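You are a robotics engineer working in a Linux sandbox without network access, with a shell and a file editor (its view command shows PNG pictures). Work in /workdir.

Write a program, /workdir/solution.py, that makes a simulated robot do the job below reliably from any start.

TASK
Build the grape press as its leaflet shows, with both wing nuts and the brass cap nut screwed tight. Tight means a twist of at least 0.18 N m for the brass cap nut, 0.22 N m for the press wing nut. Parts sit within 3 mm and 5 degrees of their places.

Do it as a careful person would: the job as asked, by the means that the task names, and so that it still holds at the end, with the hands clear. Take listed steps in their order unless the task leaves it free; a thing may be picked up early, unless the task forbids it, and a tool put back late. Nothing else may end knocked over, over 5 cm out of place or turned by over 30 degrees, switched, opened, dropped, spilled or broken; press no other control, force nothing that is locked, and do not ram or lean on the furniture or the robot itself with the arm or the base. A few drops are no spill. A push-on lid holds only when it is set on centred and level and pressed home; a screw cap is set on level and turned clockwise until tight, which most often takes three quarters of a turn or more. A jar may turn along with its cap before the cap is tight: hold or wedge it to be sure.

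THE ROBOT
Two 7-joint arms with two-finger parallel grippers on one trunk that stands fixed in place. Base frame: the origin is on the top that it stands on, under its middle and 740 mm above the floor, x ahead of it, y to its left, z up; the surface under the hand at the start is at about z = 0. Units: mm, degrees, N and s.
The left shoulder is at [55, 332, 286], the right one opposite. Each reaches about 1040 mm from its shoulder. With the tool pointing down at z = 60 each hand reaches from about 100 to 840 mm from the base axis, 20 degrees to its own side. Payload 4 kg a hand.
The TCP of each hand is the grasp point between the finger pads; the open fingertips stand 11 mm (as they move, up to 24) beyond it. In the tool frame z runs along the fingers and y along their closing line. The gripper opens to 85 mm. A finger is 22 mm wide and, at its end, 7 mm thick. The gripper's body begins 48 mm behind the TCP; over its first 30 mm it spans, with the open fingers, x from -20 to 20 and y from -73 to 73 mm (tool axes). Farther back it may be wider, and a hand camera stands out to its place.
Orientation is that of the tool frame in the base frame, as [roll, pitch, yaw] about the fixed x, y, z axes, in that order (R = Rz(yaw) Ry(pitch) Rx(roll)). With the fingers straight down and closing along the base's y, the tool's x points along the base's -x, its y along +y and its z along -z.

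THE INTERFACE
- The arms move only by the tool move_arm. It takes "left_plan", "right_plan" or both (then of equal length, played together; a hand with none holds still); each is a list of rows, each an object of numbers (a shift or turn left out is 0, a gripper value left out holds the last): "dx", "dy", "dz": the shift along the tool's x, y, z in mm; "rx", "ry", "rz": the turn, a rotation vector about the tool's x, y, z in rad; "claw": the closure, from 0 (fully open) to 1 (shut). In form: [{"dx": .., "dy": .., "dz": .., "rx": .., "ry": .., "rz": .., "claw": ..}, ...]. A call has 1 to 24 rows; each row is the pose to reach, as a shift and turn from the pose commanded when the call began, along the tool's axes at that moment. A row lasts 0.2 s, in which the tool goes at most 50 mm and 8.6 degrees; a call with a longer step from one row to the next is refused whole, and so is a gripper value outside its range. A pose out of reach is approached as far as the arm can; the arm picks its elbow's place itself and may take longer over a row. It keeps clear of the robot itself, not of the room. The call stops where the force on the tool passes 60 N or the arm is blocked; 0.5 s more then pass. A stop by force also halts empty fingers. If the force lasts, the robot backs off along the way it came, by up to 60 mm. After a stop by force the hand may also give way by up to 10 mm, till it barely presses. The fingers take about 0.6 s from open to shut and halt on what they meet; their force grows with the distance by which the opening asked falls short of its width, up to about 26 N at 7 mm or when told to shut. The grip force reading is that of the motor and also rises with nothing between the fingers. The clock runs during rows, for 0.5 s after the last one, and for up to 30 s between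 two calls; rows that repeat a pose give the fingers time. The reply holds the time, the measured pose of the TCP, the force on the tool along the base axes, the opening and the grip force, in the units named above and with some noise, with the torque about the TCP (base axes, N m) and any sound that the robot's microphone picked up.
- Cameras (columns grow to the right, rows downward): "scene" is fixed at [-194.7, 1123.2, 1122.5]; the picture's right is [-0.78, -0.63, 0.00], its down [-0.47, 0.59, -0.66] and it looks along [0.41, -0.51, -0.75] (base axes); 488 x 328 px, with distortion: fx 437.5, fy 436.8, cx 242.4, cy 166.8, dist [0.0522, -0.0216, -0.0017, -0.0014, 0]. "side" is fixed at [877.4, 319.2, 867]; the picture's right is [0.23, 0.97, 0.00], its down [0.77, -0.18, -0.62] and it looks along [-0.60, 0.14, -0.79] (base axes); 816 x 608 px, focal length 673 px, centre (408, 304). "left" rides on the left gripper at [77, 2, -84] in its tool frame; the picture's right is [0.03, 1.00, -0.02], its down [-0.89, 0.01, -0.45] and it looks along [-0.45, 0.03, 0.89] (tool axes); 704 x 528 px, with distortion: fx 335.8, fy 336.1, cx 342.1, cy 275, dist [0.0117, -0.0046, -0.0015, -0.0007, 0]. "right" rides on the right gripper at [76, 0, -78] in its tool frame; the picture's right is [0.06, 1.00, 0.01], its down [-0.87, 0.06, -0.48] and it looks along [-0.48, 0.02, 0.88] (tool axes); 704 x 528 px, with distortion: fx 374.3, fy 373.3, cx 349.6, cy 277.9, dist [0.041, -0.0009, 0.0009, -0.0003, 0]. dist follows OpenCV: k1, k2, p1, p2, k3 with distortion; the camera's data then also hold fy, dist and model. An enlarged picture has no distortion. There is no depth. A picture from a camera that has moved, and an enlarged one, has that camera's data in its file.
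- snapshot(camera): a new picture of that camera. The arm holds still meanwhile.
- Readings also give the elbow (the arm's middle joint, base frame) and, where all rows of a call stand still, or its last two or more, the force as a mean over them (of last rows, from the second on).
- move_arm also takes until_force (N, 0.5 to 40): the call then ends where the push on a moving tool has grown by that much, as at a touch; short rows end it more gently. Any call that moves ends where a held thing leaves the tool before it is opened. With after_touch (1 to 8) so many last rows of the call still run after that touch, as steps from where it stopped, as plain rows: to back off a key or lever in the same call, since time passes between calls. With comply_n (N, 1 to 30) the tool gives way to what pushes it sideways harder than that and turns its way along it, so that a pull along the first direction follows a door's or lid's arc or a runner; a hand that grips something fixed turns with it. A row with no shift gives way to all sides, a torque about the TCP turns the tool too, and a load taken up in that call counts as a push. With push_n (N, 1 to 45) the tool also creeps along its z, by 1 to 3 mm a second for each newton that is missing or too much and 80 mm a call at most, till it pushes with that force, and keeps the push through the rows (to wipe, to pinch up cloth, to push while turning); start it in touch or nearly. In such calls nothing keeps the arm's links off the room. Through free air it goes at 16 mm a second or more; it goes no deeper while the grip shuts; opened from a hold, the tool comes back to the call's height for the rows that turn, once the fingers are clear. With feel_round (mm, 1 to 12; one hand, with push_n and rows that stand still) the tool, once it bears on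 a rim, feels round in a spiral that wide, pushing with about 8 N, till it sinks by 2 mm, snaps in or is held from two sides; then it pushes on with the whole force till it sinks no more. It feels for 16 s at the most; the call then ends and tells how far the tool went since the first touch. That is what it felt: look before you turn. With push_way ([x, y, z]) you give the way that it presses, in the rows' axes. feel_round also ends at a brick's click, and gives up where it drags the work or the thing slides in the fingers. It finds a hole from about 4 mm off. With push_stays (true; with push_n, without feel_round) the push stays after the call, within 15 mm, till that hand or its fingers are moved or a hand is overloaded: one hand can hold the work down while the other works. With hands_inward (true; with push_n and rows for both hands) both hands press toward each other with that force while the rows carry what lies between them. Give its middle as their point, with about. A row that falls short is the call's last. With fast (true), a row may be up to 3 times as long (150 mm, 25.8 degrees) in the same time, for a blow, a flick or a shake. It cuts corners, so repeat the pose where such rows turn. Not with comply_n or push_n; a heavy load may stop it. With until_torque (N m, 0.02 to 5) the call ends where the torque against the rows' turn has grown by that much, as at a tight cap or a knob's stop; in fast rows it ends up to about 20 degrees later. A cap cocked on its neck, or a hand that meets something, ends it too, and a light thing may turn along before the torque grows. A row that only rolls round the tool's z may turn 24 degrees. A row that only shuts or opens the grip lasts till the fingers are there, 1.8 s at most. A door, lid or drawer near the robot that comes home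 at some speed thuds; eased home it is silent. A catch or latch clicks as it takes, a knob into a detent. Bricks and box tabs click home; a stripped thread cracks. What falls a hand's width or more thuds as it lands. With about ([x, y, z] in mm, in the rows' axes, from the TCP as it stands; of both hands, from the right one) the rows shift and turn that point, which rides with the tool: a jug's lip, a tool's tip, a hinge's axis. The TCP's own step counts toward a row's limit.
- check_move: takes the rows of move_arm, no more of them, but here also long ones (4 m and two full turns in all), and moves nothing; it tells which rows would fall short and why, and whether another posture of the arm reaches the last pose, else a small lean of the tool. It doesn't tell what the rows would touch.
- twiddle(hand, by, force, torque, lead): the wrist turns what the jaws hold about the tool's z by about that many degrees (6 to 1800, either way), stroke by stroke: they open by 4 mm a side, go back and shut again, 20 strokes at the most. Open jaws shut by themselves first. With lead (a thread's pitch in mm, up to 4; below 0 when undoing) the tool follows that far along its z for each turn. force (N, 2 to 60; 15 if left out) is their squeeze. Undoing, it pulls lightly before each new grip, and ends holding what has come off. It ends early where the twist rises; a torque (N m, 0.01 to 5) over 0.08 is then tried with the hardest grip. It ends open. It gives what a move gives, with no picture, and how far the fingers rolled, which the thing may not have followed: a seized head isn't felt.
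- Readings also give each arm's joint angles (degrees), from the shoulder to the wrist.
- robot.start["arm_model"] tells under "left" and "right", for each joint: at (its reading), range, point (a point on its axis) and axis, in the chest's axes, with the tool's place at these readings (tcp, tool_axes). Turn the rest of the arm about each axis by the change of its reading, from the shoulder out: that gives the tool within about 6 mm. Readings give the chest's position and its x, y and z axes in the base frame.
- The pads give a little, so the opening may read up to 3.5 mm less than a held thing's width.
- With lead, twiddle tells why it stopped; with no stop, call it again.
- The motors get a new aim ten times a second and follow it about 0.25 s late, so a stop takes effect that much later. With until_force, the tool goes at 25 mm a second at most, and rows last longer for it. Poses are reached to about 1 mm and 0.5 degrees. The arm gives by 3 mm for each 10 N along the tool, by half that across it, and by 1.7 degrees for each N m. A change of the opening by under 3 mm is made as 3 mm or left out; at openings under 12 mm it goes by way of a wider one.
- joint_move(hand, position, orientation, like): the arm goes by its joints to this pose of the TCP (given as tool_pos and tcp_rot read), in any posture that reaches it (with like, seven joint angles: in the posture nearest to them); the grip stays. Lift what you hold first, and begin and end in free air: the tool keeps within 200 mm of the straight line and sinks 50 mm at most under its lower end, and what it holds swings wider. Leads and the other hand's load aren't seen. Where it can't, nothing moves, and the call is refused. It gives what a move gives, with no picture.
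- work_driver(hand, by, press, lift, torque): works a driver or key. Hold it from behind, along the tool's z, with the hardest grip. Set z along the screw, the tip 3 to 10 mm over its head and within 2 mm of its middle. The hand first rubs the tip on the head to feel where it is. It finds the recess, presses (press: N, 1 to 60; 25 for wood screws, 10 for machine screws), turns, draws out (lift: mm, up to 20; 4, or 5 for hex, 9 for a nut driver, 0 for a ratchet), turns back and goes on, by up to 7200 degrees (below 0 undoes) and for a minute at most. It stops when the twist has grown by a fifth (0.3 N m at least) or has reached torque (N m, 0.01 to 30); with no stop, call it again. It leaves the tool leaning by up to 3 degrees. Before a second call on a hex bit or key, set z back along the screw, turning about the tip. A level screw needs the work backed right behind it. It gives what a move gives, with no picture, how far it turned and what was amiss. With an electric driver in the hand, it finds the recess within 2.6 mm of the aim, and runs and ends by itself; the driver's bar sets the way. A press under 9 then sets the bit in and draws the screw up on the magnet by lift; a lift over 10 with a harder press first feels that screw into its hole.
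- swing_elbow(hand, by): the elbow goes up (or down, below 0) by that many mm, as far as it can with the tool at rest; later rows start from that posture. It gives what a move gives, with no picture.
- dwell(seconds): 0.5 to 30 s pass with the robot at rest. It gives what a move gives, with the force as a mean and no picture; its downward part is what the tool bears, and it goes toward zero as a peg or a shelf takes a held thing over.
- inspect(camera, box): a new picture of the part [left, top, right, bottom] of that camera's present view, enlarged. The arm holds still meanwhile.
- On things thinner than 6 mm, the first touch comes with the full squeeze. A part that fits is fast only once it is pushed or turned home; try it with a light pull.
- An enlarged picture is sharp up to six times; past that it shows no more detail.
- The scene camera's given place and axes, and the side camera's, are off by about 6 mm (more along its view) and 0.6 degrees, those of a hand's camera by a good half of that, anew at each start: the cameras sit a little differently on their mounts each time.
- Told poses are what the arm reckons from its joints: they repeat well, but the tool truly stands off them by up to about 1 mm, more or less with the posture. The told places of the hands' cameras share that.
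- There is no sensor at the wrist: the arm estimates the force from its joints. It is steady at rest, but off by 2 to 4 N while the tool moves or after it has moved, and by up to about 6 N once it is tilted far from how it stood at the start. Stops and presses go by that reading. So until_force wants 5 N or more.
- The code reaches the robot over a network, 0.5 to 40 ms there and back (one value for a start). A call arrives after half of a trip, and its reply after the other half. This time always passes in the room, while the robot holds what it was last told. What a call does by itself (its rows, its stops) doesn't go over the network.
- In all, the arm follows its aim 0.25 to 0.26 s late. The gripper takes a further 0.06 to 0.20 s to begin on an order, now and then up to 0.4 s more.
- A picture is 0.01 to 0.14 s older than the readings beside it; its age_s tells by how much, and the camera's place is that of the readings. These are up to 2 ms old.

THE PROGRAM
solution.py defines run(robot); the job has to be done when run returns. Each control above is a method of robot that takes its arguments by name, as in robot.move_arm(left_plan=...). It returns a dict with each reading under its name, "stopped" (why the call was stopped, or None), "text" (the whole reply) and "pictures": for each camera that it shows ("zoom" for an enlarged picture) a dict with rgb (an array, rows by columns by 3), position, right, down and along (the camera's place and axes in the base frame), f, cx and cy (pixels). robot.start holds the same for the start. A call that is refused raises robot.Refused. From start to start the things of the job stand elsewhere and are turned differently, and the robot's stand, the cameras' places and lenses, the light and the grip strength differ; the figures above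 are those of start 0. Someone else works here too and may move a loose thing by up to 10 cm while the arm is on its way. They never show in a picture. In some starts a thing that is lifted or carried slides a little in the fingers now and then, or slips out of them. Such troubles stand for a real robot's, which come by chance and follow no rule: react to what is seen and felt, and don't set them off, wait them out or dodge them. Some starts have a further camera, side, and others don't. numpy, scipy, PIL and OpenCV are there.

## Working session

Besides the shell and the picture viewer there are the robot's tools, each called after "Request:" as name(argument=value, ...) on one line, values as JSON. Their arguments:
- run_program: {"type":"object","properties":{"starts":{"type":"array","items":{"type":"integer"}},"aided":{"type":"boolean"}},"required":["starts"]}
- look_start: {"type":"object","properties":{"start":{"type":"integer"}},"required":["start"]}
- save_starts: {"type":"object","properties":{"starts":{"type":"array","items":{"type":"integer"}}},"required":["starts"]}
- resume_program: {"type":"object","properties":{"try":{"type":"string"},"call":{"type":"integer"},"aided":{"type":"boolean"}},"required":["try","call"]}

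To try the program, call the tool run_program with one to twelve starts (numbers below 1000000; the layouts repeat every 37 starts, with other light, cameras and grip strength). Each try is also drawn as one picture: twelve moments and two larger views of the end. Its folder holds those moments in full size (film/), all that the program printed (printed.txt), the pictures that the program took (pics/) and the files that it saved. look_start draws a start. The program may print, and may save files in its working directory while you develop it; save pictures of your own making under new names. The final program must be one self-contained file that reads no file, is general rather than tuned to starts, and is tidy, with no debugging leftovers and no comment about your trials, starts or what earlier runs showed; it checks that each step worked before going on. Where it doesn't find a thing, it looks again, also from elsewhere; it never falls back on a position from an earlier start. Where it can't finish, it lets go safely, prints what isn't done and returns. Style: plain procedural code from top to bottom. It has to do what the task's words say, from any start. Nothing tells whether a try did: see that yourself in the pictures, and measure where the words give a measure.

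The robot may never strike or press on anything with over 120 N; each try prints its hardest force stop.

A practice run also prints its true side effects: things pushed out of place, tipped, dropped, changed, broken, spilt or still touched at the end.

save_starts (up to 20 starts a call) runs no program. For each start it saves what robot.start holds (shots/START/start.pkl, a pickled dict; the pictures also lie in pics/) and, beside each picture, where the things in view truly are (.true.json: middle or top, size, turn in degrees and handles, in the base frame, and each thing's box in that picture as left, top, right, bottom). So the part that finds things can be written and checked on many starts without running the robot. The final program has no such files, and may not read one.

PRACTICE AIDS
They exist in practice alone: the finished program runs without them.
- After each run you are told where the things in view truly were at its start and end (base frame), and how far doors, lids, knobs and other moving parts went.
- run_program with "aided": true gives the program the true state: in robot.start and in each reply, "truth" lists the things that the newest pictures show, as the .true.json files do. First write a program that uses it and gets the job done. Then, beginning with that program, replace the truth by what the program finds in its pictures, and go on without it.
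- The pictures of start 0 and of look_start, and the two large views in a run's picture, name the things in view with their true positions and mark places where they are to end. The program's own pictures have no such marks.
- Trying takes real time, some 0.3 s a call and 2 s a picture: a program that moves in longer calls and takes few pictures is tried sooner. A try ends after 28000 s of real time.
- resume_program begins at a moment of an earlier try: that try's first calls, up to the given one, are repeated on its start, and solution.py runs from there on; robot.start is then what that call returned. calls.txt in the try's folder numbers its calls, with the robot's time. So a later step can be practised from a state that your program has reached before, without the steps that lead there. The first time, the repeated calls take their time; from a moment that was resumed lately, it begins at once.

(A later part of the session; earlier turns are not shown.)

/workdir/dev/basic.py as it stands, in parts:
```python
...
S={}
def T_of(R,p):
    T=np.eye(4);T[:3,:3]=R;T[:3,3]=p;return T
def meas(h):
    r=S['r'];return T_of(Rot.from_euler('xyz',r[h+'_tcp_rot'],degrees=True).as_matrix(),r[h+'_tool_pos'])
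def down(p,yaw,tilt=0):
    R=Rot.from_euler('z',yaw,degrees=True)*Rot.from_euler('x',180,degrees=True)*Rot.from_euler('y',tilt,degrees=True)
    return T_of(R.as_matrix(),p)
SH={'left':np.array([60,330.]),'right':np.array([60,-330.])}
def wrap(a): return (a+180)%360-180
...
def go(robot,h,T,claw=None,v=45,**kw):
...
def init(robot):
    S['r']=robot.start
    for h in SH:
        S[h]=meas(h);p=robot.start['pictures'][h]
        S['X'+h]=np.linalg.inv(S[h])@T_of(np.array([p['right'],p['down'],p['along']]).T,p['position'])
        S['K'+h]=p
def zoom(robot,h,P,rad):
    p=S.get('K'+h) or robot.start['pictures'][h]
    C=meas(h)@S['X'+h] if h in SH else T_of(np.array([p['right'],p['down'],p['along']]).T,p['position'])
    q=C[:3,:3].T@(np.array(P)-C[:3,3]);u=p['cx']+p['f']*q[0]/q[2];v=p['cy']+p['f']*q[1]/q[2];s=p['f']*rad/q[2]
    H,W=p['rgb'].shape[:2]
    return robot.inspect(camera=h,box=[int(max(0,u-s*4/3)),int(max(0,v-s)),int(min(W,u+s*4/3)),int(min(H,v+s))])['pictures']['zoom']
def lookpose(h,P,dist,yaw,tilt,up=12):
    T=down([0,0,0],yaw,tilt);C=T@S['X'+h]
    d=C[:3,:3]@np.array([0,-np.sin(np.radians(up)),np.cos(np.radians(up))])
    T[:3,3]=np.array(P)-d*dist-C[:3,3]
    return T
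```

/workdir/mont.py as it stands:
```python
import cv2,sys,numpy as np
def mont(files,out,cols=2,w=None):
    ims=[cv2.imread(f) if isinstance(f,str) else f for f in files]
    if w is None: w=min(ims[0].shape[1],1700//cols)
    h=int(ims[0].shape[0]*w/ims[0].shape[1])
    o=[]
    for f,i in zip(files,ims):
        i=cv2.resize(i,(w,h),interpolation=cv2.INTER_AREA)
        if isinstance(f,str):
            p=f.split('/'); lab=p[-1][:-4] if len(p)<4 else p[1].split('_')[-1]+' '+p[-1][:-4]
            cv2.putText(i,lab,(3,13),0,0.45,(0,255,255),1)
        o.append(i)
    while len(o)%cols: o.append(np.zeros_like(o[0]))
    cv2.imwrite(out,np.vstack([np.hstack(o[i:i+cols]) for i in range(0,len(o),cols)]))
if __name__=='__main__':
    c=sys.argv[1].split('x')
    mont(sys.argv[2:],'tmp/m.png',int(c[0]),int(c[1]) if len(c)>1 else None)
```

View /workdir/tmp/m1.png

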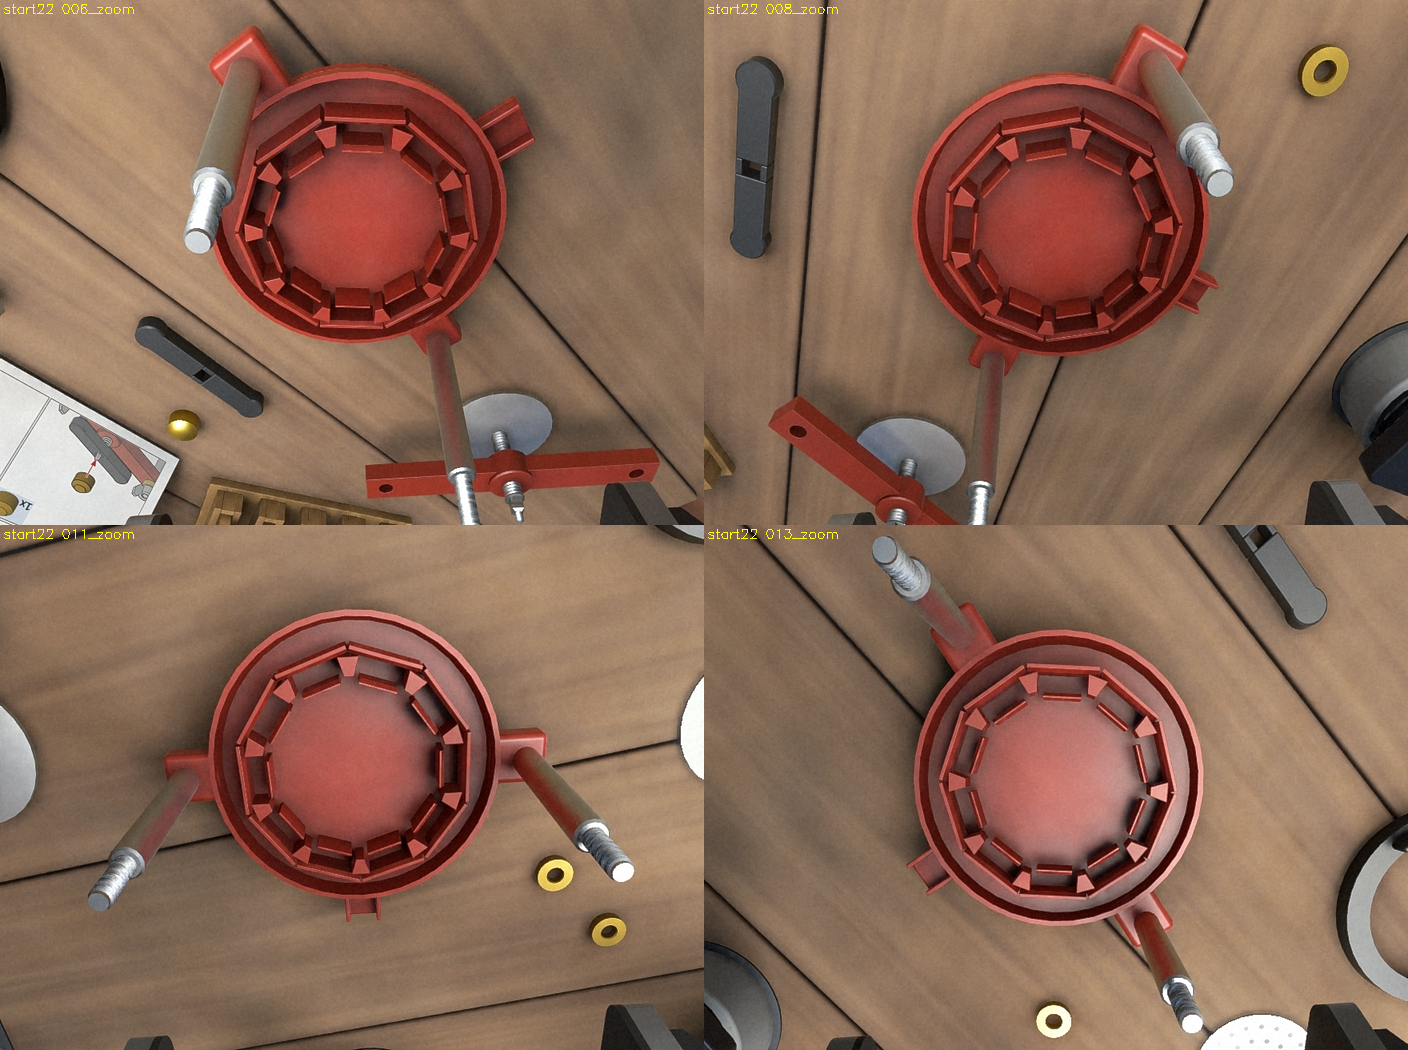

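View /workdir/tmp/m.png

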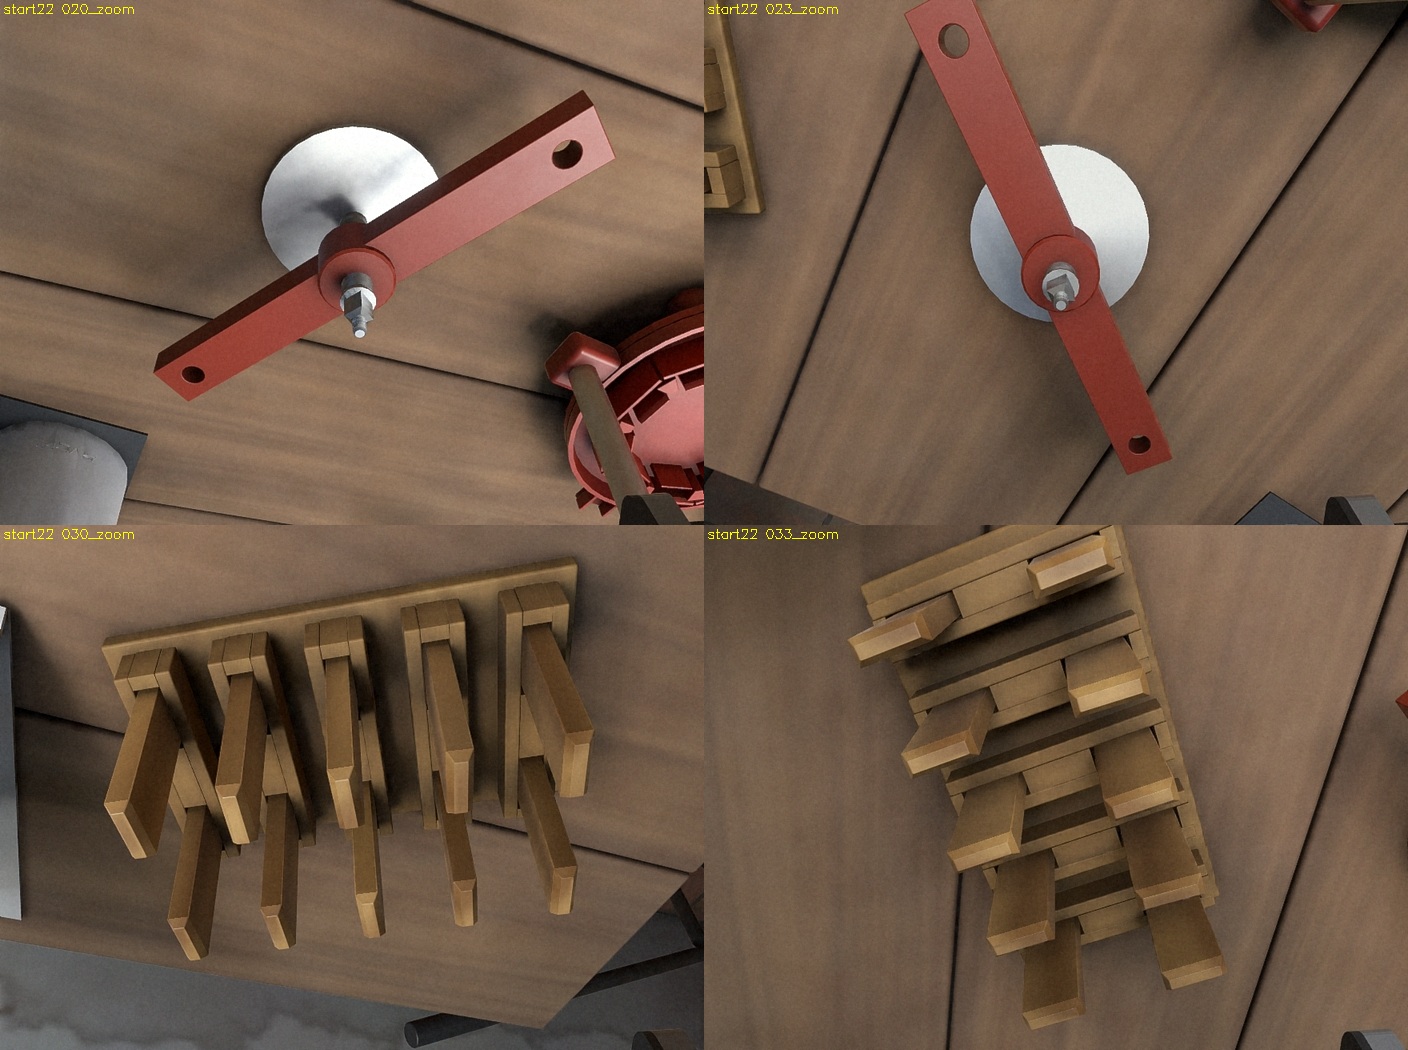

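```bash
cd /workdir; cat > dev/ortho_all.py <<'E'
import pickle,cv2,numpy as np,json,glob,sys
def proj(p,P):
    q=(P-p['position'])@np.array([p['right'],p['down'],p['along']]).T
    z=np.maximum(q[...,2],1);x=q[...,0]/z;y=q[...,1]/z
    if 'dist' in p:
        k=p['dist'];r=np.minimum(x*x+y*y,2);g=1+k[0]*r+k[1]*r*r;x,y=x*g,y*g
    return (p['cx']+p['f']*x).astype('f4'),(p['cy']+p.get('fy',p['f'])*y).astype('f4')
def ortho(s,cam='side',res=1.0):
    d=pickle.load(open(f'shots/{s}/start.pkl','rb'));p=d['pictures'][cam]
    X,Y=np.meshgrid(np.arange(-200,900,res),np.arange(-600,900,res),indexing='ij')
    u,v=proj(p,np.stack([X,Y,0*X],-1));o=cv2.remap(p['rgb'][...,::-1].copy(),u,v,1)
    for x in range(-200,900,100): cv2.putText(o,str(x),(0,int((x+200)/res)),0,0.4,(0,255,255))
    for y in range(-600,900,100): cv2.putText(o,str(y),(int((y+600)/res),10),0,0.4,(0,255,255))
    return o
if __name__=='__main__': cv2.imwrite('tmp/m.png',ortho(int(sys.argv[1])))
E
python3 dev/ortho_all.py 22
```

```text
(no output)
```

View /workdir/tmp/m.png

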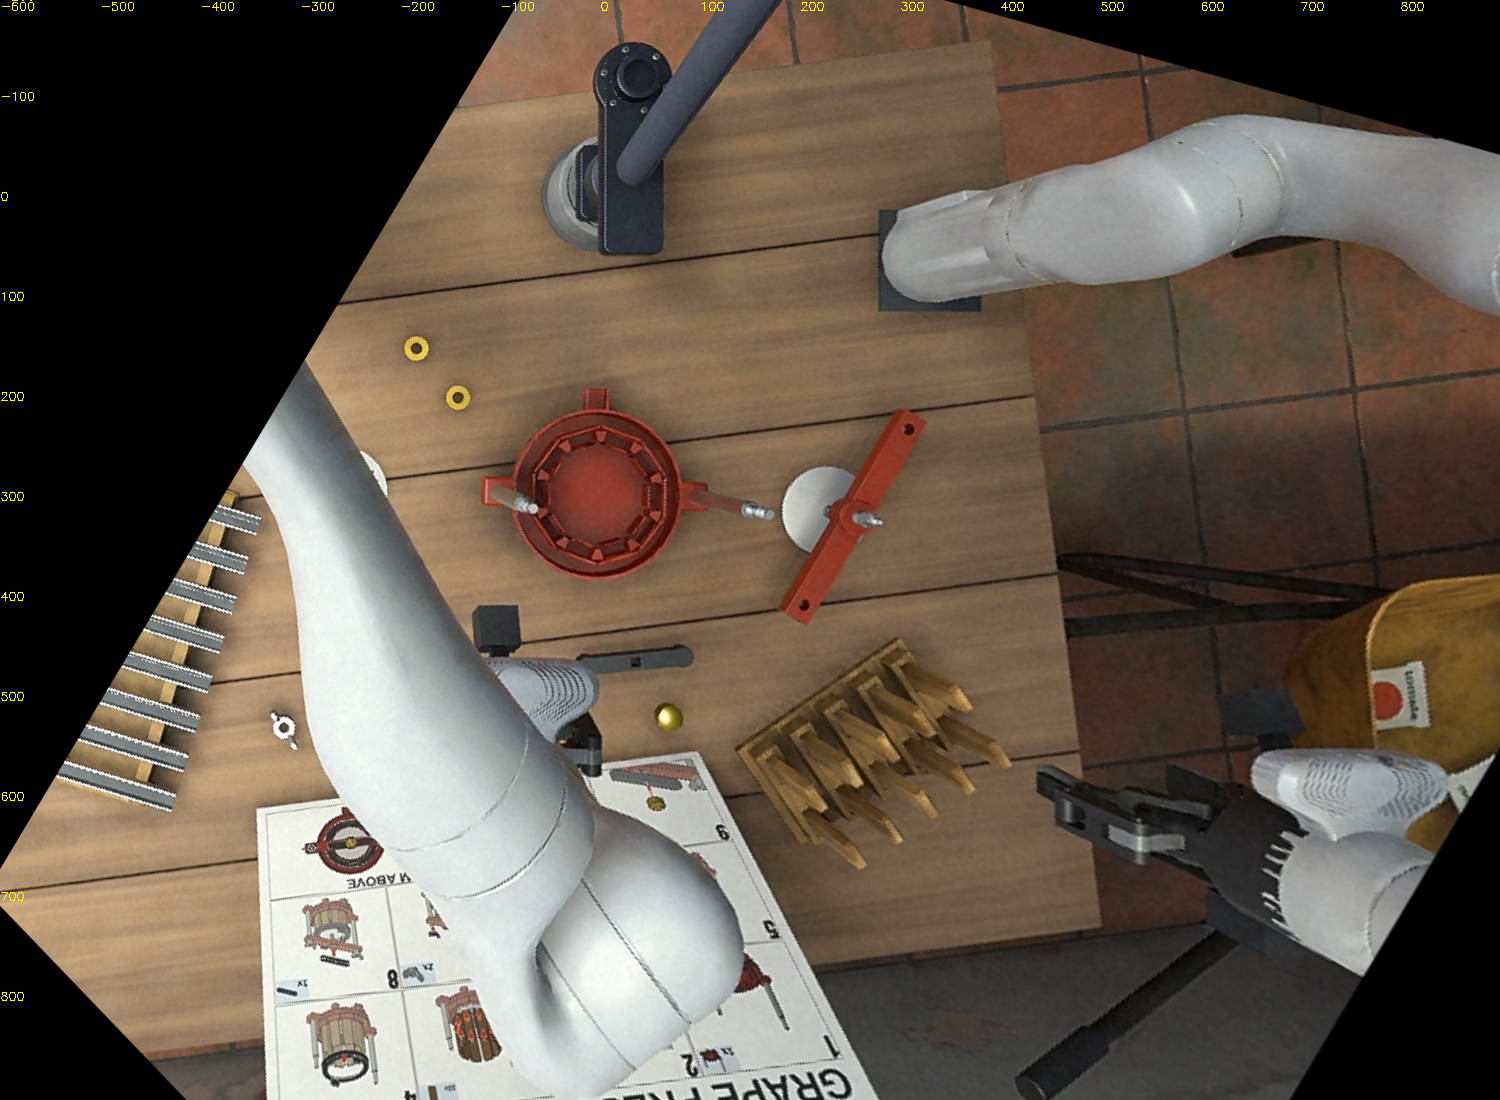

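```bash
cd /workdir; cat dev/basic.py > solution.py; cat >> solution.py <<'E'
def run(robot):
    init(robot)
    out=[]
    go(robot,'right',down([300,-500,350],90))
    def views(h,name,P,dist,L,Z):
        for yaw,tilt in L:
            go(robot,h,lookpose(h,P,dist,yaw,tilt))
            for Q,rad in Z:
                p=zoom(robot,h,Q if Q is not None else P,rad)
                out.append(dict(name=name,hand=h,pic=p,T=meas(h),q=S['r'][h+'_joint angles']))
    views('left','bar',[314,228,60],260,[(150,45),(240,45),(280,-30)],[(None,90),([314,228,75],33)])
    views('left','base',[296,-11,60],300,[(270,-30),(310,0),(360,40)],[(None,110),([296,-11,35],65),([298,82,160],33)])
    views('left','staves',[540,250,55],300,[(0,20),(35,40),(-55,35)],[(None,110),([471,299,90],35)])
    views('left','cap',[516,67,8],260,[(-20,30),(0,-10),(60,0)],[(None,33),([462,36,5],55)])
    go(robot,'left',down([300,500,350],0))
    views('right','wing',[527,-317,8],260,[(0,40),(-70,30),(80,-15)],[(None,33)])
    views('right','washer',[197,-142,3],260,[(90,-15),(180,30)],[(None,33)])
    go(robot,'right',down([400,-150,350],0))
    go(robot,'left',lookpose('left',[400,-150,430],420,-90,55))
    for yaw,claw in [(0,0),(90,0),(90,0.7),(90,1),(180,1)]:
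        go(robot,'right',down([400,-150,350],yaw),claw=claw)
        go(robot,'right',down([400,-150,350],yaw),claw=claw)
        p=zoom(robot,'left',[400,-150,460],140)
        out.append(dict(name='grip',hand='left',pic=p,T=meas('left'),T2=meas('right')))
        robot.snapshot(camera='right')
    for c in np.linspace(0,1,11): go(robot,'right',S['right'],claw=c)
    T=S['right'].copy()
    for d in [0.3,0.3,0.3,-0.3,-0.3,1,1,-1,-1,0,0,5,-5]:
        T=T.copy();T[0,3]+=d;print(d,end=' ');go(robot,'right',T)
    pickle.dump(out,open('views2.pkl','wb'))
    print(' '*3000)
E
```

```text
(no output)
```

Request:
run_program(starts=[22], aided=true)

```text
start 22: the program crashed; ended at 31 s after 22 calls; force stops 0; side effects: none; picture: runs/006_start22/film.png
truly, at the start (base frame, mm): grape press base middle [284.0, -11.0, 91.0], turned -91.0 degrees; strainer disc middle [295.0, -253.0, 10.0], turned 141.0 degrees; oak stave middle [522.0, 334.0, 55.0], turned 35.0 degrees; oak stave middle [545.0, 302.0, 55.0], turned -146.0 degrees; oak stave middle [568.0, 269.0, 55.0], turned 35.0 degrees; oak stave middle [590.0, 236.0, 55.0], turned 35.0 degrees; oak stave middle [613.0, 204.0, 55.0], turned 35.0 degrees; oak stave middle [471.0, 299.0, 55.0], turned 35.0 degrees; oak stave middle [494.0, 266.0, 55.0], turned -148.0 degrees; oak stave middle [516.0, 234.0, 55.0], turned 35.0 degrees; oak stave middle [539.0, 201.0, 55.0], turned 32.0 degrees; oak stave middle [561.0, 168.0, 55.0], turned 35.0 degrees; basket hoop middle [453.0, -216.0, 14.0], turned 180.0 degrees; press crossbar middle [314.0, 228.0, 46.0], turned -31.0 degrees; spindle handle middle [462.0, 36.0, 5.0], turned 96.0 degrees; thick washer middle [153.0, -181.0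, 2.0], turned -89.0 degrees
truly, at the end (base frame, mm): grape press base middle [284.0, -11.0, 91.0], turned -91.0 degrees; strainer disc middle [295.0, -253.0, 10.0], turned 141.0 degrees; oak stave middle [522.0, 334.0, 55.0], turned 35.0 degrees; oak stave middle [545.0, 302.0, 55.0], turned -146.0 degrees; oak stave middle [568.0, 269.0, 55.0], turned 35.0 degrees; oak stave middle [590.0, 236.0, 55.0], turned 35.0 degrees; oak stave middle [613.0, 204.0, 55.0], turned 35.0 degrees; oak stave middle [471.0, 299.0, 55.0], turned 35.0 degrees; oak stave middle [494.0, 266.0, 55.0], turned -148.0 degrees; oak stave middle [516.0, 234.0, 55.0], turned 35.0 degrees; oak stave middle [539.0, 201.0, 55.0], turned 32.0 degrees; oak stave middle [561.0, 168.0, 55.0], turned 35.0 degrees; basket hoop middle [453.0, -216.0, 14.0], turned 180.0 degrees; press crossbar middle [314.0, 228.0, 46.0], turned -31.0 degrees; spindle handle middle [462.0, 36.0, 5.0], turned 96.0 degrees; thick washer middle [153.0, -181.0, 2.0], turned -89.0 degrees
right n 13 t 3.3 wall 1.6 err [ 0.1 -0.6  0. ] [ 0.2 -0.1 -0. ] [-0.1, 0.7, -2.6] 85.1 [-51.2, -1.9, -14.6, 100.4, -0.7, 81.5, 126.7] None []
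left n 45 t 13.9 wall 2.7 err [-0.2  0.2 -0.3] [ 0.11  0.05 -0.17] [1.1, -0.5, 1.8] 85.1 [40.2, 55.0, 31.2, 66.3, -12.0, 108.1, -159.6] None []
left n 37 t 18.9 wall 0.7 err [ 27.  -87.1   0.5] [-1.000e-01 -9.000e-02  1.442e+02] [2.9, 1.2, 0.2] 85.1 [60.4, 16.0, 11.1, 145.0, 84.8, 40.1, -151.9] None ['left hand out of reach, approached as far as the arm can']
left n 12 t 23.1 wall 2.0 err [ 2.206e+02  2.201e+02 -1.000e-01] [1.3000e-01 1.1000e-01 1.4395e+02] [2.3, -0.4, -0.4] 85.1 [-23.2, 44.0, -10.2, 68.4, -15.3, 88.5, -46.3] None []
left n 7 t 26.2 wall 1.4 err [337.2 580.9 -15.1] [ -0.18  -0.23 149.35] [2.0, -0.3, -2.3] 85.1 [-25.6, 67.5, -25.6, 17.7, 1.8, 117.7, -47.9] None ['left hand out of reach, approached as far as the arm can']
left n 7 t 28.6 wall 1.0 err [274.7 399.2 -14.4] [ -0.61  -0.28 149.7 ] [1.8, 1.2, 0.6] 85.1 [-13.4, 30.8, -13.2, 76.5, 7.1, 73.0, -99.7] None []
left n 9 t 31.3 wall 1.3 err [478.8 347.   -1.1] [-14.99   4.8  134.74] [1.2, 0.7, 0.8] 85.1 [12.6, 66.2, 30.3, 17.8, -6.9, 117.6, -132.7] None ['left hand out of reach, approached as far as the arm can']
Traceback (most recent call last):
  File "solution.py", line 64, in run
    views('left','base',[296,-11,60],300,[(270,-30),(310,0),(360,40)],[(None,110),([296,-11,35],65),([298,82,160],33)])
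    ~~~~~^^^^^^^^^^^^^^^^^^^^^^^^^^^^^^^^^^^^^^^^^^^^^^^^^^^^^^^^^^^^^^^^^^^^^^^^^^^^^^^^^^^^^^^^^^^^^^^^^^^^^^^^^^^^^^
  File "solution.py", line 61, in views
    p=zoom(robot,h,Q if Q is not None else P,rad)
  File "solution.py", line 47, in zoom
    return robot.inspect(camera=h,box=[int(max(0,u-s*4/3)),int(max(0,v-s)),int(min(W,u+s*4/3)),int(min(H,v+s))])['pictures']['zoom']
           ~~~~~~~~~~~~~^^^^^^^^^^^^^^^^^^^^^^^^^^^^^^^^^^^^^^^^^^^^^^^^^^^^^^^^^^^^^^^^^^^^^^^^^^^^^^^^^^^^^^^^
Refused: -113 is not a number from 0 to 704
```

```bash
cd /workdir; tail -n 28 runs/006_start22/printed.txt | cut -c1-110; python3 -c "
import pickle
from mont import mont
V=pickle.load(open('runs/006_start22/views2.pkl','rb'))
print([(i,v['name']) for i,v in enumerate(V)])
g=lambda L:[V[i]['pic']['rgb'][...,::-1].copy() for i in L]
mont(g([1,2,3,5]),'tmp/m1.png',2)
mont(g([7,12,13,14]),'tmp/m2.png',2)
"
```

```text
right n 13 t 3.3 wall 1.6 err [ 0.1 -0.6  0. ] [ 0.2 -0.1 -0. ] [-0.1, 0.7, -2.6] 85.1 [-51.2, -1.9, -14.6, 10
left n 45 t 13.9 wall 2.7 err [-0.2  0.2 -0.3] [ 0.11  0.05 -0.17] [1.1, -0.5, 1.8] 85.1 [40.2, 55.0, 31.2, 66
left n 37 t 18.9 wall 0.7 err [ 27.  -87.1   0.5] [-1.000e-01 -9.000e-02  1.442e+02] [2.9, 1.2, 0.2] 85.1 [60.
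left n 12 t 23.1 wall 2.0 err [ 2.206e+02  2.201e+02 -1.000e-01] [1.3000e-01 1.1000e-01 1.4395e+02] [2.3, -0.4
left n 7 t 26.2 wall 1.4 err [337.2 580.9 -15.1] [ -0.18  -0.23 149.35] [2.0, -0.3, -2.3] 85.1 [-25.6, 67.5, -
left n 7 t 28.6 wall 1.0 err [274.7 399.2 -14.4] [ -0.61  -0.28 149.7 ] [1.8, 1.2, 0.6] 85.1 [-13.4, 30.8, -13
left n 9 t 31.3 wall 1.3 err [478.8 347.   -1.1] [-14.99   4.8  134.74] [1.2, 0.7, 0.8] 85.1 [12.6, 66.2, 30.3
Traceback (most recent call last):
  File "solution.py", line 64, in run
    views('left','base',[296,-11,60],300,[(270,-30),(310,0),(360,40)],[(None,110),([296,-11,35],65),([298,82,1
    ~~~~~^^^^^^^^^^^^^^^^^^^^^^^^^^^^^^^^^^^^^^^^^^^^^^^^^^^^^^^^^^^^^^^^^^^^^^^^^^^^^^^^^^^^^^^^^^^^^^^^^^^^^
  File "solution.py", line 61, in views
    p=zoom(robot,h,Q if Q is not None else P,rad)
  File "solution.py", line 47, in zoom
    return robot.inspect(camera=h,box=[int(max(0,u-s*4/3)),int(max(0,v-s)),int(min(W,u+s*4/3)),int(min(H,v+s))
           ~~~~~~~~~~~~~^^^^^^^^^^^^^^^^^^^^^^^^^^^^^^^^^^^^^^^^^^^^^^^^^^^^^^^^^^^^^^^^^^^^^^^^^^^^^^^^^^^^^^
Refused: -113 is not a number from 0 to 704Traceback (most recent call last):
  File "<string>", line 4, in <module>
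    V=pickle.load(open('runs/006_start22/views2.pkl','rb'))
                  ~~~~^^^^^^^^^^^^^^^^^^^^^^^^^^^^^^^^^^^^
FileNotFoundError: [Errno 2] No such file or directory: 'runs/006_start22/views2.pkl'
```

View /workdir/tmp/m1.png

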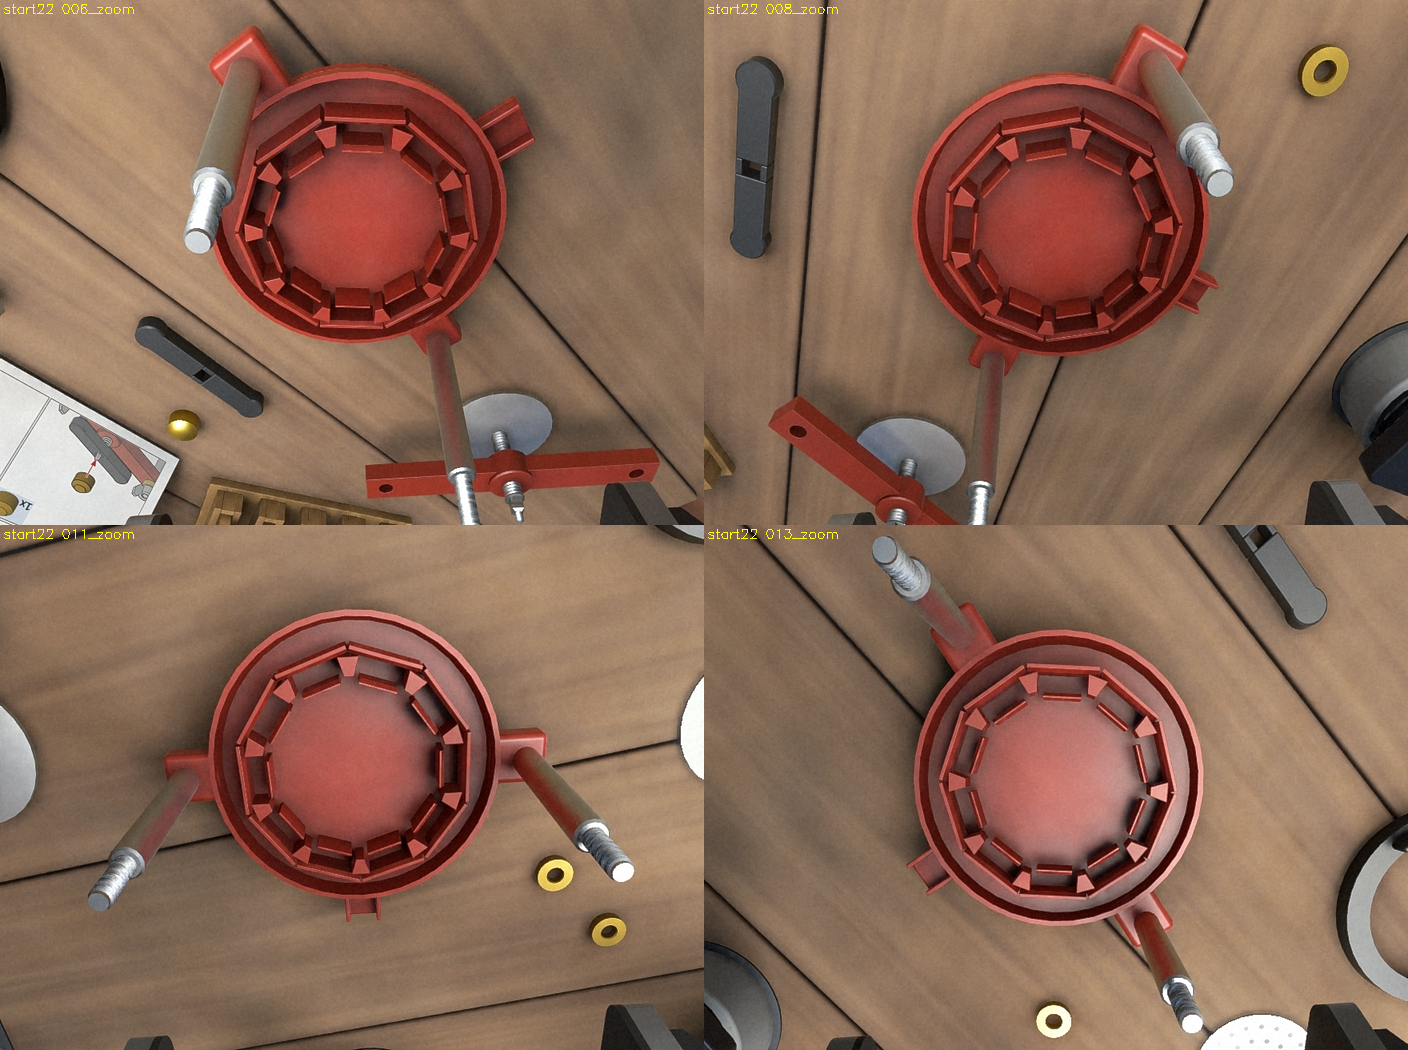

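View /workdir/tmp/m2.png

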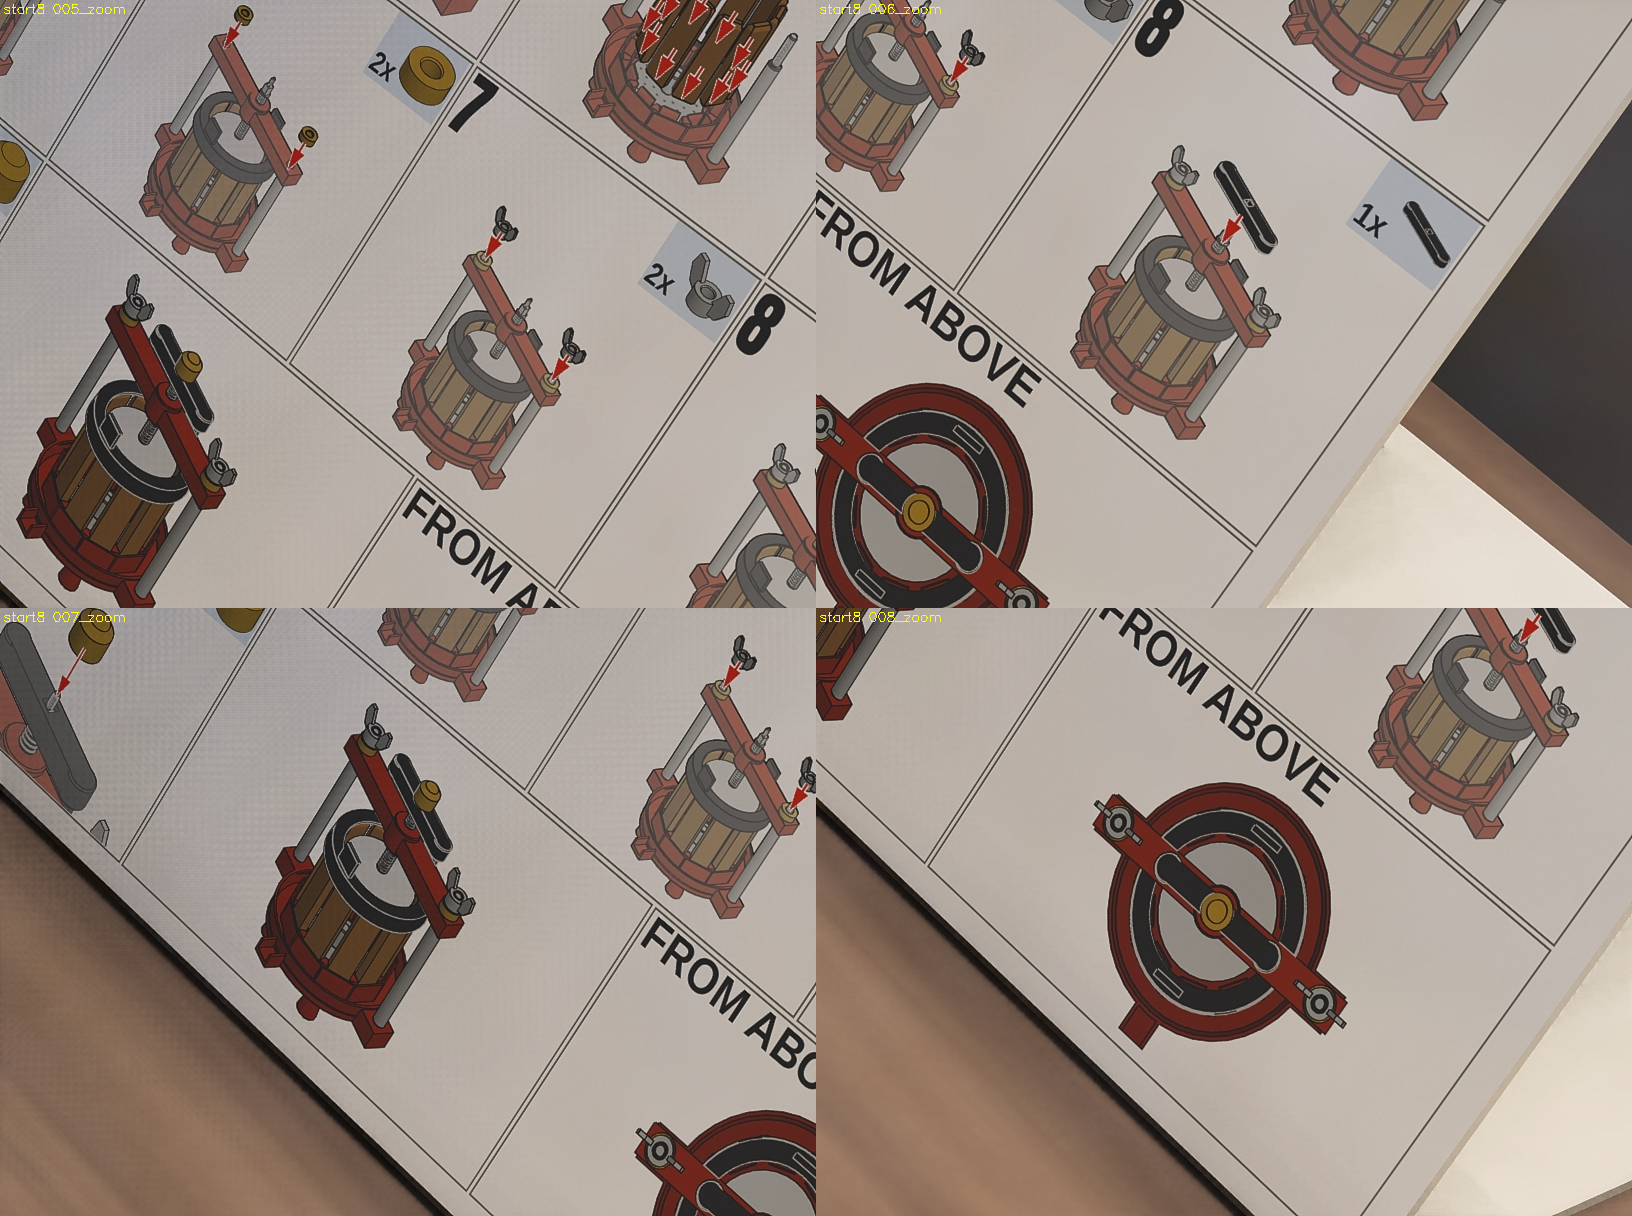

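```bash
cd /workdir; cat > dev/kin.py <<'E'
import numpy as np,pickle
from scipy.spatial.transform import Rotation as Rot
d=pickle.load(open('shots/0/start.pkl','rb'))
def fk(m,q):
    R=np.eye(3);t=np.zeros(3);pts=[]
    for a,p,q0,q1 in zip(m['axis'],m['point'],m['at'],q):
        p=np.array(p);pts.append(R@p+t)
        r=Rot.from_rotvec(np.array(a)*np.radians(q1-q0)).as_matrix()
        t=t+R@(p-r@p);R=R@r
    return R@np.array(m['tool_axes']).T,R@m['tcp']+t,np.array(pts)
for h in ['left','right']:
    for q in ([0,20,0,90,0,70,0],[0,20,0,90,0,70,30],[30,20,0,90,0,70,0],[0,20,0,70,30,90,0]):
        R,p,pts=fk(d['arm_model'][h],q);print(h,q,R.T.round(2).tolist(),p.round(1),pts[[3,5]].round(1).tolist())
E
python3 dev/kin.py
```

```text
left [0, 20, 0, 90, 0, 70, 0] [[1.0, 0.0, -0.0], [0.0, -1.0, 0.0], [-0.0, -0.0, -1.0]] [499.3 328.6 -21.6] [[203.9, 335.4, 395.4], [499.3, 328.9, 287.9]]
left [0, 20, 0, 90, 0, 70, 30] [[0.87, -0.5, 0.0], [-0.5, -0.87, 0.0], [-0.0, -0.0, -1.0]] [499.3 328.6 -21.6] [[203.9, 335.4, 395.4], [499.3, 328.9, 287.9]]
left [30, 20, 0, 90, 0, 70, 0] [[0.87, -0.5, -0.0], [-0.5, -0.87, 0.0], [-0.0, -0.0, -1.0]] [439.7 109.2 -21.6] [[187.3, 262.7, 395.4], [439.9, 109.4, 287.9]]
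left [0, 20, 0, 70, 30, 90, 0] [[1.0, 0.0, 0.0], [0.0, -0.87, -0.5], [-0.0, 0.5, -0.87]] [518.2 483.5 127.2] [[203.9, 335.4, 395.4], [518.2, 328.9, 395.3]]
right [0, 20, 0, 90, 0, 70, 0] [[1.0, -0.0, -0.0], [-0.0, -1.0, -0.0], [-0.0, 0.0, -1.0]] [ 499.2 -328.7  -21.7] [[203.9, -335.3, 395.4], [499.3, -328.8, 287.8]]
right [0, 20, 0, 90, 0, 70, 30] [[0.87, 0.5, -0.0], [0.5, -0.87, -0.0], [-0.0, 0.0, -1.0]] [ 499.3 -328.7  -21.7] [[203.9, -335.3, 395.4], [499.3, -328.8, 287.8]]
right [30, 20, 0, 90, 0, 70, 0] [[0.87, 0.5, -0.0], [0.5, -0.87, -0.0], [-0.0, -0.0, -1.0]] [ 439.7 -109.2  -21.7] [[187.3, -262.7, 395.4], [439.9, -109.3, 287.8]]
right [0, 20, 0, 70, 30, 90, 0] [[1.0, -0.0, -0.0], [-0.0, -0.87, 0.5], [-0.0, -0.5, -0.87]] [ 518.2 -483.5  127.2] [[203.9, -335.3, 395.4], [518.3, -328.9, 395.3]]
```

```bash
cd /workdir; cat >> dev/basic.py <<'E'
def angles(h,T):
    w=T[:3,3]-309.5*T[:3,2]-[*SH[h],285.7];az=np.arctan2(w[1],w[0]);rho=np.hypot(*w[:2]);D=np.linalg.norm(w)
    q4=np.arccos(np.clip((D*D-420.8**2-314.4**2)/(2*420.8*314.4),-1,1))
    q2=np.arctan2(rho,w[2])-np.arctan2(314.4*np.sin(q4),420.8+314.4*np.cos(q4))
    R=Rot.from_euler('z',-az).as_matrix()@T[:3,:3]
    f=np.array([np.sin(q2+q4),0,np.cos(q2+q4)]);n=np.cross(f,R[:,2]);sg=np.sign(n[1]);n*=sg
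    q6=sg*np.arccos(f@R[:,2]);q7=np.arctan2(n@R[:,0],-n@R[:,1])
    return np.degrees([az,q2,q4,q6,q7]),rho,R
def polar(h,T):
    q,rho,R=angles(h,T)
    ax=np.cross([0,0,-1],R[:,2]);s=np.linalg.norm(ax);sw=ax/max(s,1e-9)*np.arctan2(s,-R[2,2])
    U=Rot.from_rotvec(-sw).as_matrix()@R;tw=np.degrees(np.arctan2(U[1,0],U[0,0]))
    return np.array([q[0],rho,T[2,3],sw[0],sw[1],q[4]+wrap(tw-q[4])])
def unpolar(h,c):
    R=(Rot.from_euler('z',c[0],degrees=True)*Rot.from_rotvec([c[3],c[4],0])*Rot.from_euler('xz',[180,c[5]],degrees=True)).as_matrix()
    a=np.radians(c[0]);xy=SH[h]+c[1]*np.array([np.cos(a),np.sin(a)])+309.5*R[:2,2]
    return T_of(R,[*xy,c[2]])
def ok(h,T):
    q=angles(h,T)[0];return 15<q[2]<141 and 15<q[3]<114 and abs(q[4])<160
def go(robot,h,T,claw=None,v=45,**kw):
    a=polar(h,S[h]);b=polar(h,T)
    P=[unpolar(h,a+(b-a)*i/20) for i in range(21)]
    n=int(20*max(max(np.linalg.norm(A[:3,3]-B[:3,3])/v,np.degrees(Rot.from_matrix(A[:3,:3].T@B[:3,:3]).magnitude())/8) for A,B in zip(P,P[1:])))+1
    P=[unpolar(h,a+(b-a)*i/n) for i in range(1,n+1)]
    for k in range(0,n,24):
        rows=[]
        for Q in P[k:k+24]:
            D=np.linalg.inv(S[h])@Q; rv=Rot.from_matrix(D[:3,:3]).as_rotvec()
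            row=dict(zip(['dx','dy','dz','rx','ry','rz'],map(float,np.round([*D[:3,3],*rv],5))))
            if claw is not None: row['claw']=float(claw)
            rows.append(row)
        t=time.time()
        S['r']=r=robot.move_arm(**{h+'_plan':rows},**kw)
        S[h]=Q
        notes=[(k,r[k]) for k in r if k not in robot.start and 'allow' not in k]
        if r['stopped'] or 'out of reach' in r['text']: S[h]=meas(h);break
    M=meas(h)
    print(h,'n',n,'t',r['time_s'],'err',(M[:3,3]-T[:3,3]).round(1),np.degrees(Rot.from_matrix(M[:3,:3]@T[:3,:3].T).as_rotvec()).round(2),r[h+'_force'],r[h+'_grip_width'],r[h+'_joint angles'],angles(h,T)[0].round(),r['stopped'],notes)
    return r
E
cat dev/basic.py > solution.py; cat >> solution.py <<'E'
def run(robot):
    init(robot)
    out=[]
    go(robot,'right',down([300,-500,350],90))
    def views(h,name,P,dist,L,Z):
        for yaw,tilt in L:
            for dy in [0,15,-15,30,-30,45,-45,60,-60,90,-90]:
                T=lookpose(h,P,dist,yaw+dy,tilt)
                if ok(h,T): break
            else: print('skip',name,yaw,tilt);continue
            U=T.copy();U[2,3]=max(280,U[2,3]);go(robot,h,U)
            go(robot,h,T)
            for Q,rad in Z:
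                try: p=zoom(robot,h,Q if Q is not None else P,rad)
                except robot.Refused: continue
                out.append(dict(name=name,hand=h,pic=p,T=meas(h),q=S['r'][h+'_joint angles']))
            go(robot,h,U)
    views('left','bar',[314,228,60],260,[(110,45),(50,45),(0,20)],[(None,90),([314,228,75],33)])
    views('left','base',[296,-11,60],300,[(270,-30),(310,0),(360,30)],[(None,110),([296,-11,35],65),([298,82,160],33)])
    views('left','staves',[540,250,55],300,[(0,0),(35,30),(115,45)],[(None,110),([471,299,90],35)])
    views('left','cap',[516,67,8],260,[(200,25),(0,-10),(90,0)],[(None,33),([462,36,5],55)])
    go(robot,'left',down([300,500,350],0))
    views('right','wing',[527,-317,8],260,[(130,45),(-70,30),(80,-15)],[(None,33)])
    views('right','washer',[197,-142,3],260,[(90,-15),(0,35)],[(None,33)])
    go(robot,'right',down([400,-150,350],0))
    go(robot,'left',lookpose('left',[400,-150,430],350,60,55))
    for yaw,claw in [(60,0),(150,0),(60,0.7),(60,1),(-30,1)]:
        go(robot,'right',down([400,-150,350],yaw),claw=claw)
        go(robot,'right',down([400,-150,350],yaw),claw=claw)
        p=zoom(robot,'left',[400,-150,450],130)
        out.append(dict(name='grip',hand='left',pic=p,T=meas('left'),T2=meas('right')))
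        robot.snapshot(camera='right')
    for c in np.linspace(0,1,11): go(robot,'right',S['right'],claw=c)
    T=S['right'].copy()
    for d in [0.3,0.3,0.3,-0.3,-0.3,1,1,-1,-1,0,0,5,-5]:
        T=T.copy();T[0,3]+=d;print(d,end=' ');go(robot,'right',T)
    pickle.dump(out,open('views2.pkl','wb'))
    print(' '*3000)
E
```

```text
(no output)
```

Request:
run_program(starts=[22], aided=true)

```text
start 22: the program crashed; ended at 122 s after 92 calls; force stops 0; side effects: none; picture: runs/007_start22/film.png
truly, at the start (base frame, mm): grape press base middle [284.0, -11.0, 91.0], turned -91.0 degrees; strainer disc middle [295.0, -253.0, 10.0], turned 141.0 degrees; oak stave middle [522.0, 334.0, 55.0], turned 35.0 degrees; oak stave middle [545.0, 302.0, 55.0], turned -146.0 degrees; oak stave middle [568.0, 269.0, 55.0], turned 35.0 degrees; oak stave middle [590.0, 236.0, 55.0], turned 35.0 degrees; oak stave middle [613.0, 204.0, 55.0], turned 35.0 degrees; oak stave middle [471.0, 299.0, 55.0], turned 35.0 degrees; oak stave middle [494.0, 266.0, 55.0], turned -148.0 degrees; oak stave middle [516.0, 234.0, 55.0], turned 35.0 degrees; oak stave middle [539.0, 201.0, 55.0], turned 32.0 degrees; oak stave middle [561.0, 168.0, 55.0], turned 35.0 degrees; basket hoop middle [453.0, -216.0, 14.0], turned 180.0 degrees; press crossbar middle [314.0, 228.0, 46.0], turned -31.0 degrees; spindle handle middle [462.0, 36.0, 5.0], turned 96.0 degrees; thick washer middle [153.0, -181.0, 2.0], turned -89.0 degrees
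truly, at the end (base frame, mm): grape press base middle [284.0, -11.0, 91.0], turned -91.0 degrees; strainer disc middle [295.0, -253.0, 10.0], turned 141.0 degrees; oak stave middle [522.0, 334.0, 55.0], turned 35.0 degrees; oak stave middle [545.0, 302.0, 55.0], turned -146.0 degrees; oak stave middle [568.0, 269.0, 55.0], turned 35.0 degrees; oak stave middle [590.0, 236.0, 55.0], turned 35.0 degrees; oak stave middle [613.0, 204.0, 55.0], turned 35.0 degrees; oak stave middle [471.0, 299.0, 55.0], turned 35.0 degrees; oak stave middle [494.0, 266.0, 55.0], turned -148.0 degrees; oak stave middle [516.0, 234.0, 55.0], turned 35.0 degrees; oak stave middle [539.0, 201.0, 55.0], turned 32.0 degrees; oak stave middle [561.0, 168.0, 55.0], turned 35.0 degrees; basket hoop middle [453.0, -216.0, 14.0], turned 180.0 degrees; press crossbar middle [314.0, 228.0, 46.0], turned -31.0 degrees; spindle handle middle [462.0, 36.0, 5.0], turned 96.0 degrees; thick washer middle [153.0, -181.0, 2.0], turned -89.0 degrees
1] [0.2, -0.6, -1.8] 85.1 [34.8, 17.1, -35.5, 120.3, 17.0, 61.3, 9.3] [ 64.  13. 121.  59.  22.] None []
right n 3 t 102.6 err [-0.8 -0.4  0. ] [ 0.2  -0.19 -0.05] [0.5, 0.0, -2.3] 85.1 [30.0, 6.4, -36.8, 108.5, 9.8, 80.2, 19.9] [ 64.   5. 109.  80.  24.] None []
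right n 16 t 106.3 err [-0.6 -0.1 -0.2] [ 0.26 -0.28 -0.07] [0.1, -0.9, -0.9] 85.1 [79.9, 8.6, -45.1, 117.0, 27.5, 86.8, -150.3] [ 120.    5.  118.   84. -144.] None []
right n 4 t 109.9 err [-0.3 -0.3 -0.3] [ 0.11 -0.24  0.02] [1.2, -1.1, -0.8] 85.1 [136.3, 25.0, 20.8, 132.4, 23.0, 50.3, -149.4] [ 120.   24.  132.   54. -159.] None []
right n 4 t 111.2 err [-0.4 -0.4  0. ] [0.29 0.13 0.17] [1.8, -1.1, -2.8] 85.1 [137.5, 4.5, 18.8, 118.6, 23.4, 83.0, -141.7] [ 120.    5.  118.   84. -144.] None []
right n 12 t 114.8 err [-1.   0.9  0.1] [-0.2  0.1  0. ] [0.3, -2.3, -2.0] 85.1 [68.7, 12.5, 51.7, 88.6, -9.7, 83.8, -16.6] [ 28.  10.  87.  83. -28.] None []
left n 34 t 118.7 err [ 179.7  658.2 -154.6] [-27.63  58.54 -24.85] [2.4, -0.5, -0.3] 85.1 [22.1, 29.6, 31.6, 48.8, 1.3, 117.5, -13.8] [-82.  61.   0. 147.  90.] None [('left hand out of reach, approached as far as the arm can', 'row 13 (row 13: joint 6 at its end (1 is at the shoulder); short by 14.0 mm and 2.0 degrees)')]
right n 8 t 121.6 err [-0.2 -0.2 -0.7] [-0.14 -0.04 -0.1 ] [1.1, 0.0, -1.0] 85.1 [61.4, 11.1, 41.9, 88.7, -7.3, 83.0, 40.7] [28. 10. 87. 83. 32.] None []
right n 1 t 122.3 err [-0.3 -0.1 -0.8] [-0.14 -0.04 -0.1 ] [1.1, 0.0, -1.0] 85.1 [61.4, 11.1, 41.9, 88.7, -7.3, 83.0, 40.7] [28. 10. 87. 83. 32.] None [('left_mean force', [2.46, -0.47, -0.35]), ('right_mean force', [1.11, 0.0, -0.96])]
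Traceback (most recent call last):
  File "solution.py", line 121, in run
    p=zoom(robot,'left',[400,-150,450],130)
  File "solution.py", line 47, in zoom
    return robot.inspect(camera=h,box=[int(max(0,u-s*4/3)),int(max(0,v-s)),int(min(W,u+s*4/3)),int(min(H,v+s))])['pictures']['zoom']
           ~~~~~~~~~~~~~^^^^^^^^^^^^^^^^^^^^^^^^^^^^^^^^^^^^^^^^^^^^^^^^^^^^^^^^^^^^^^^^^^^^^^^^^^^^^^^^^^^^^^^^
Refused: 1114 is not a number from 0 to 704
```

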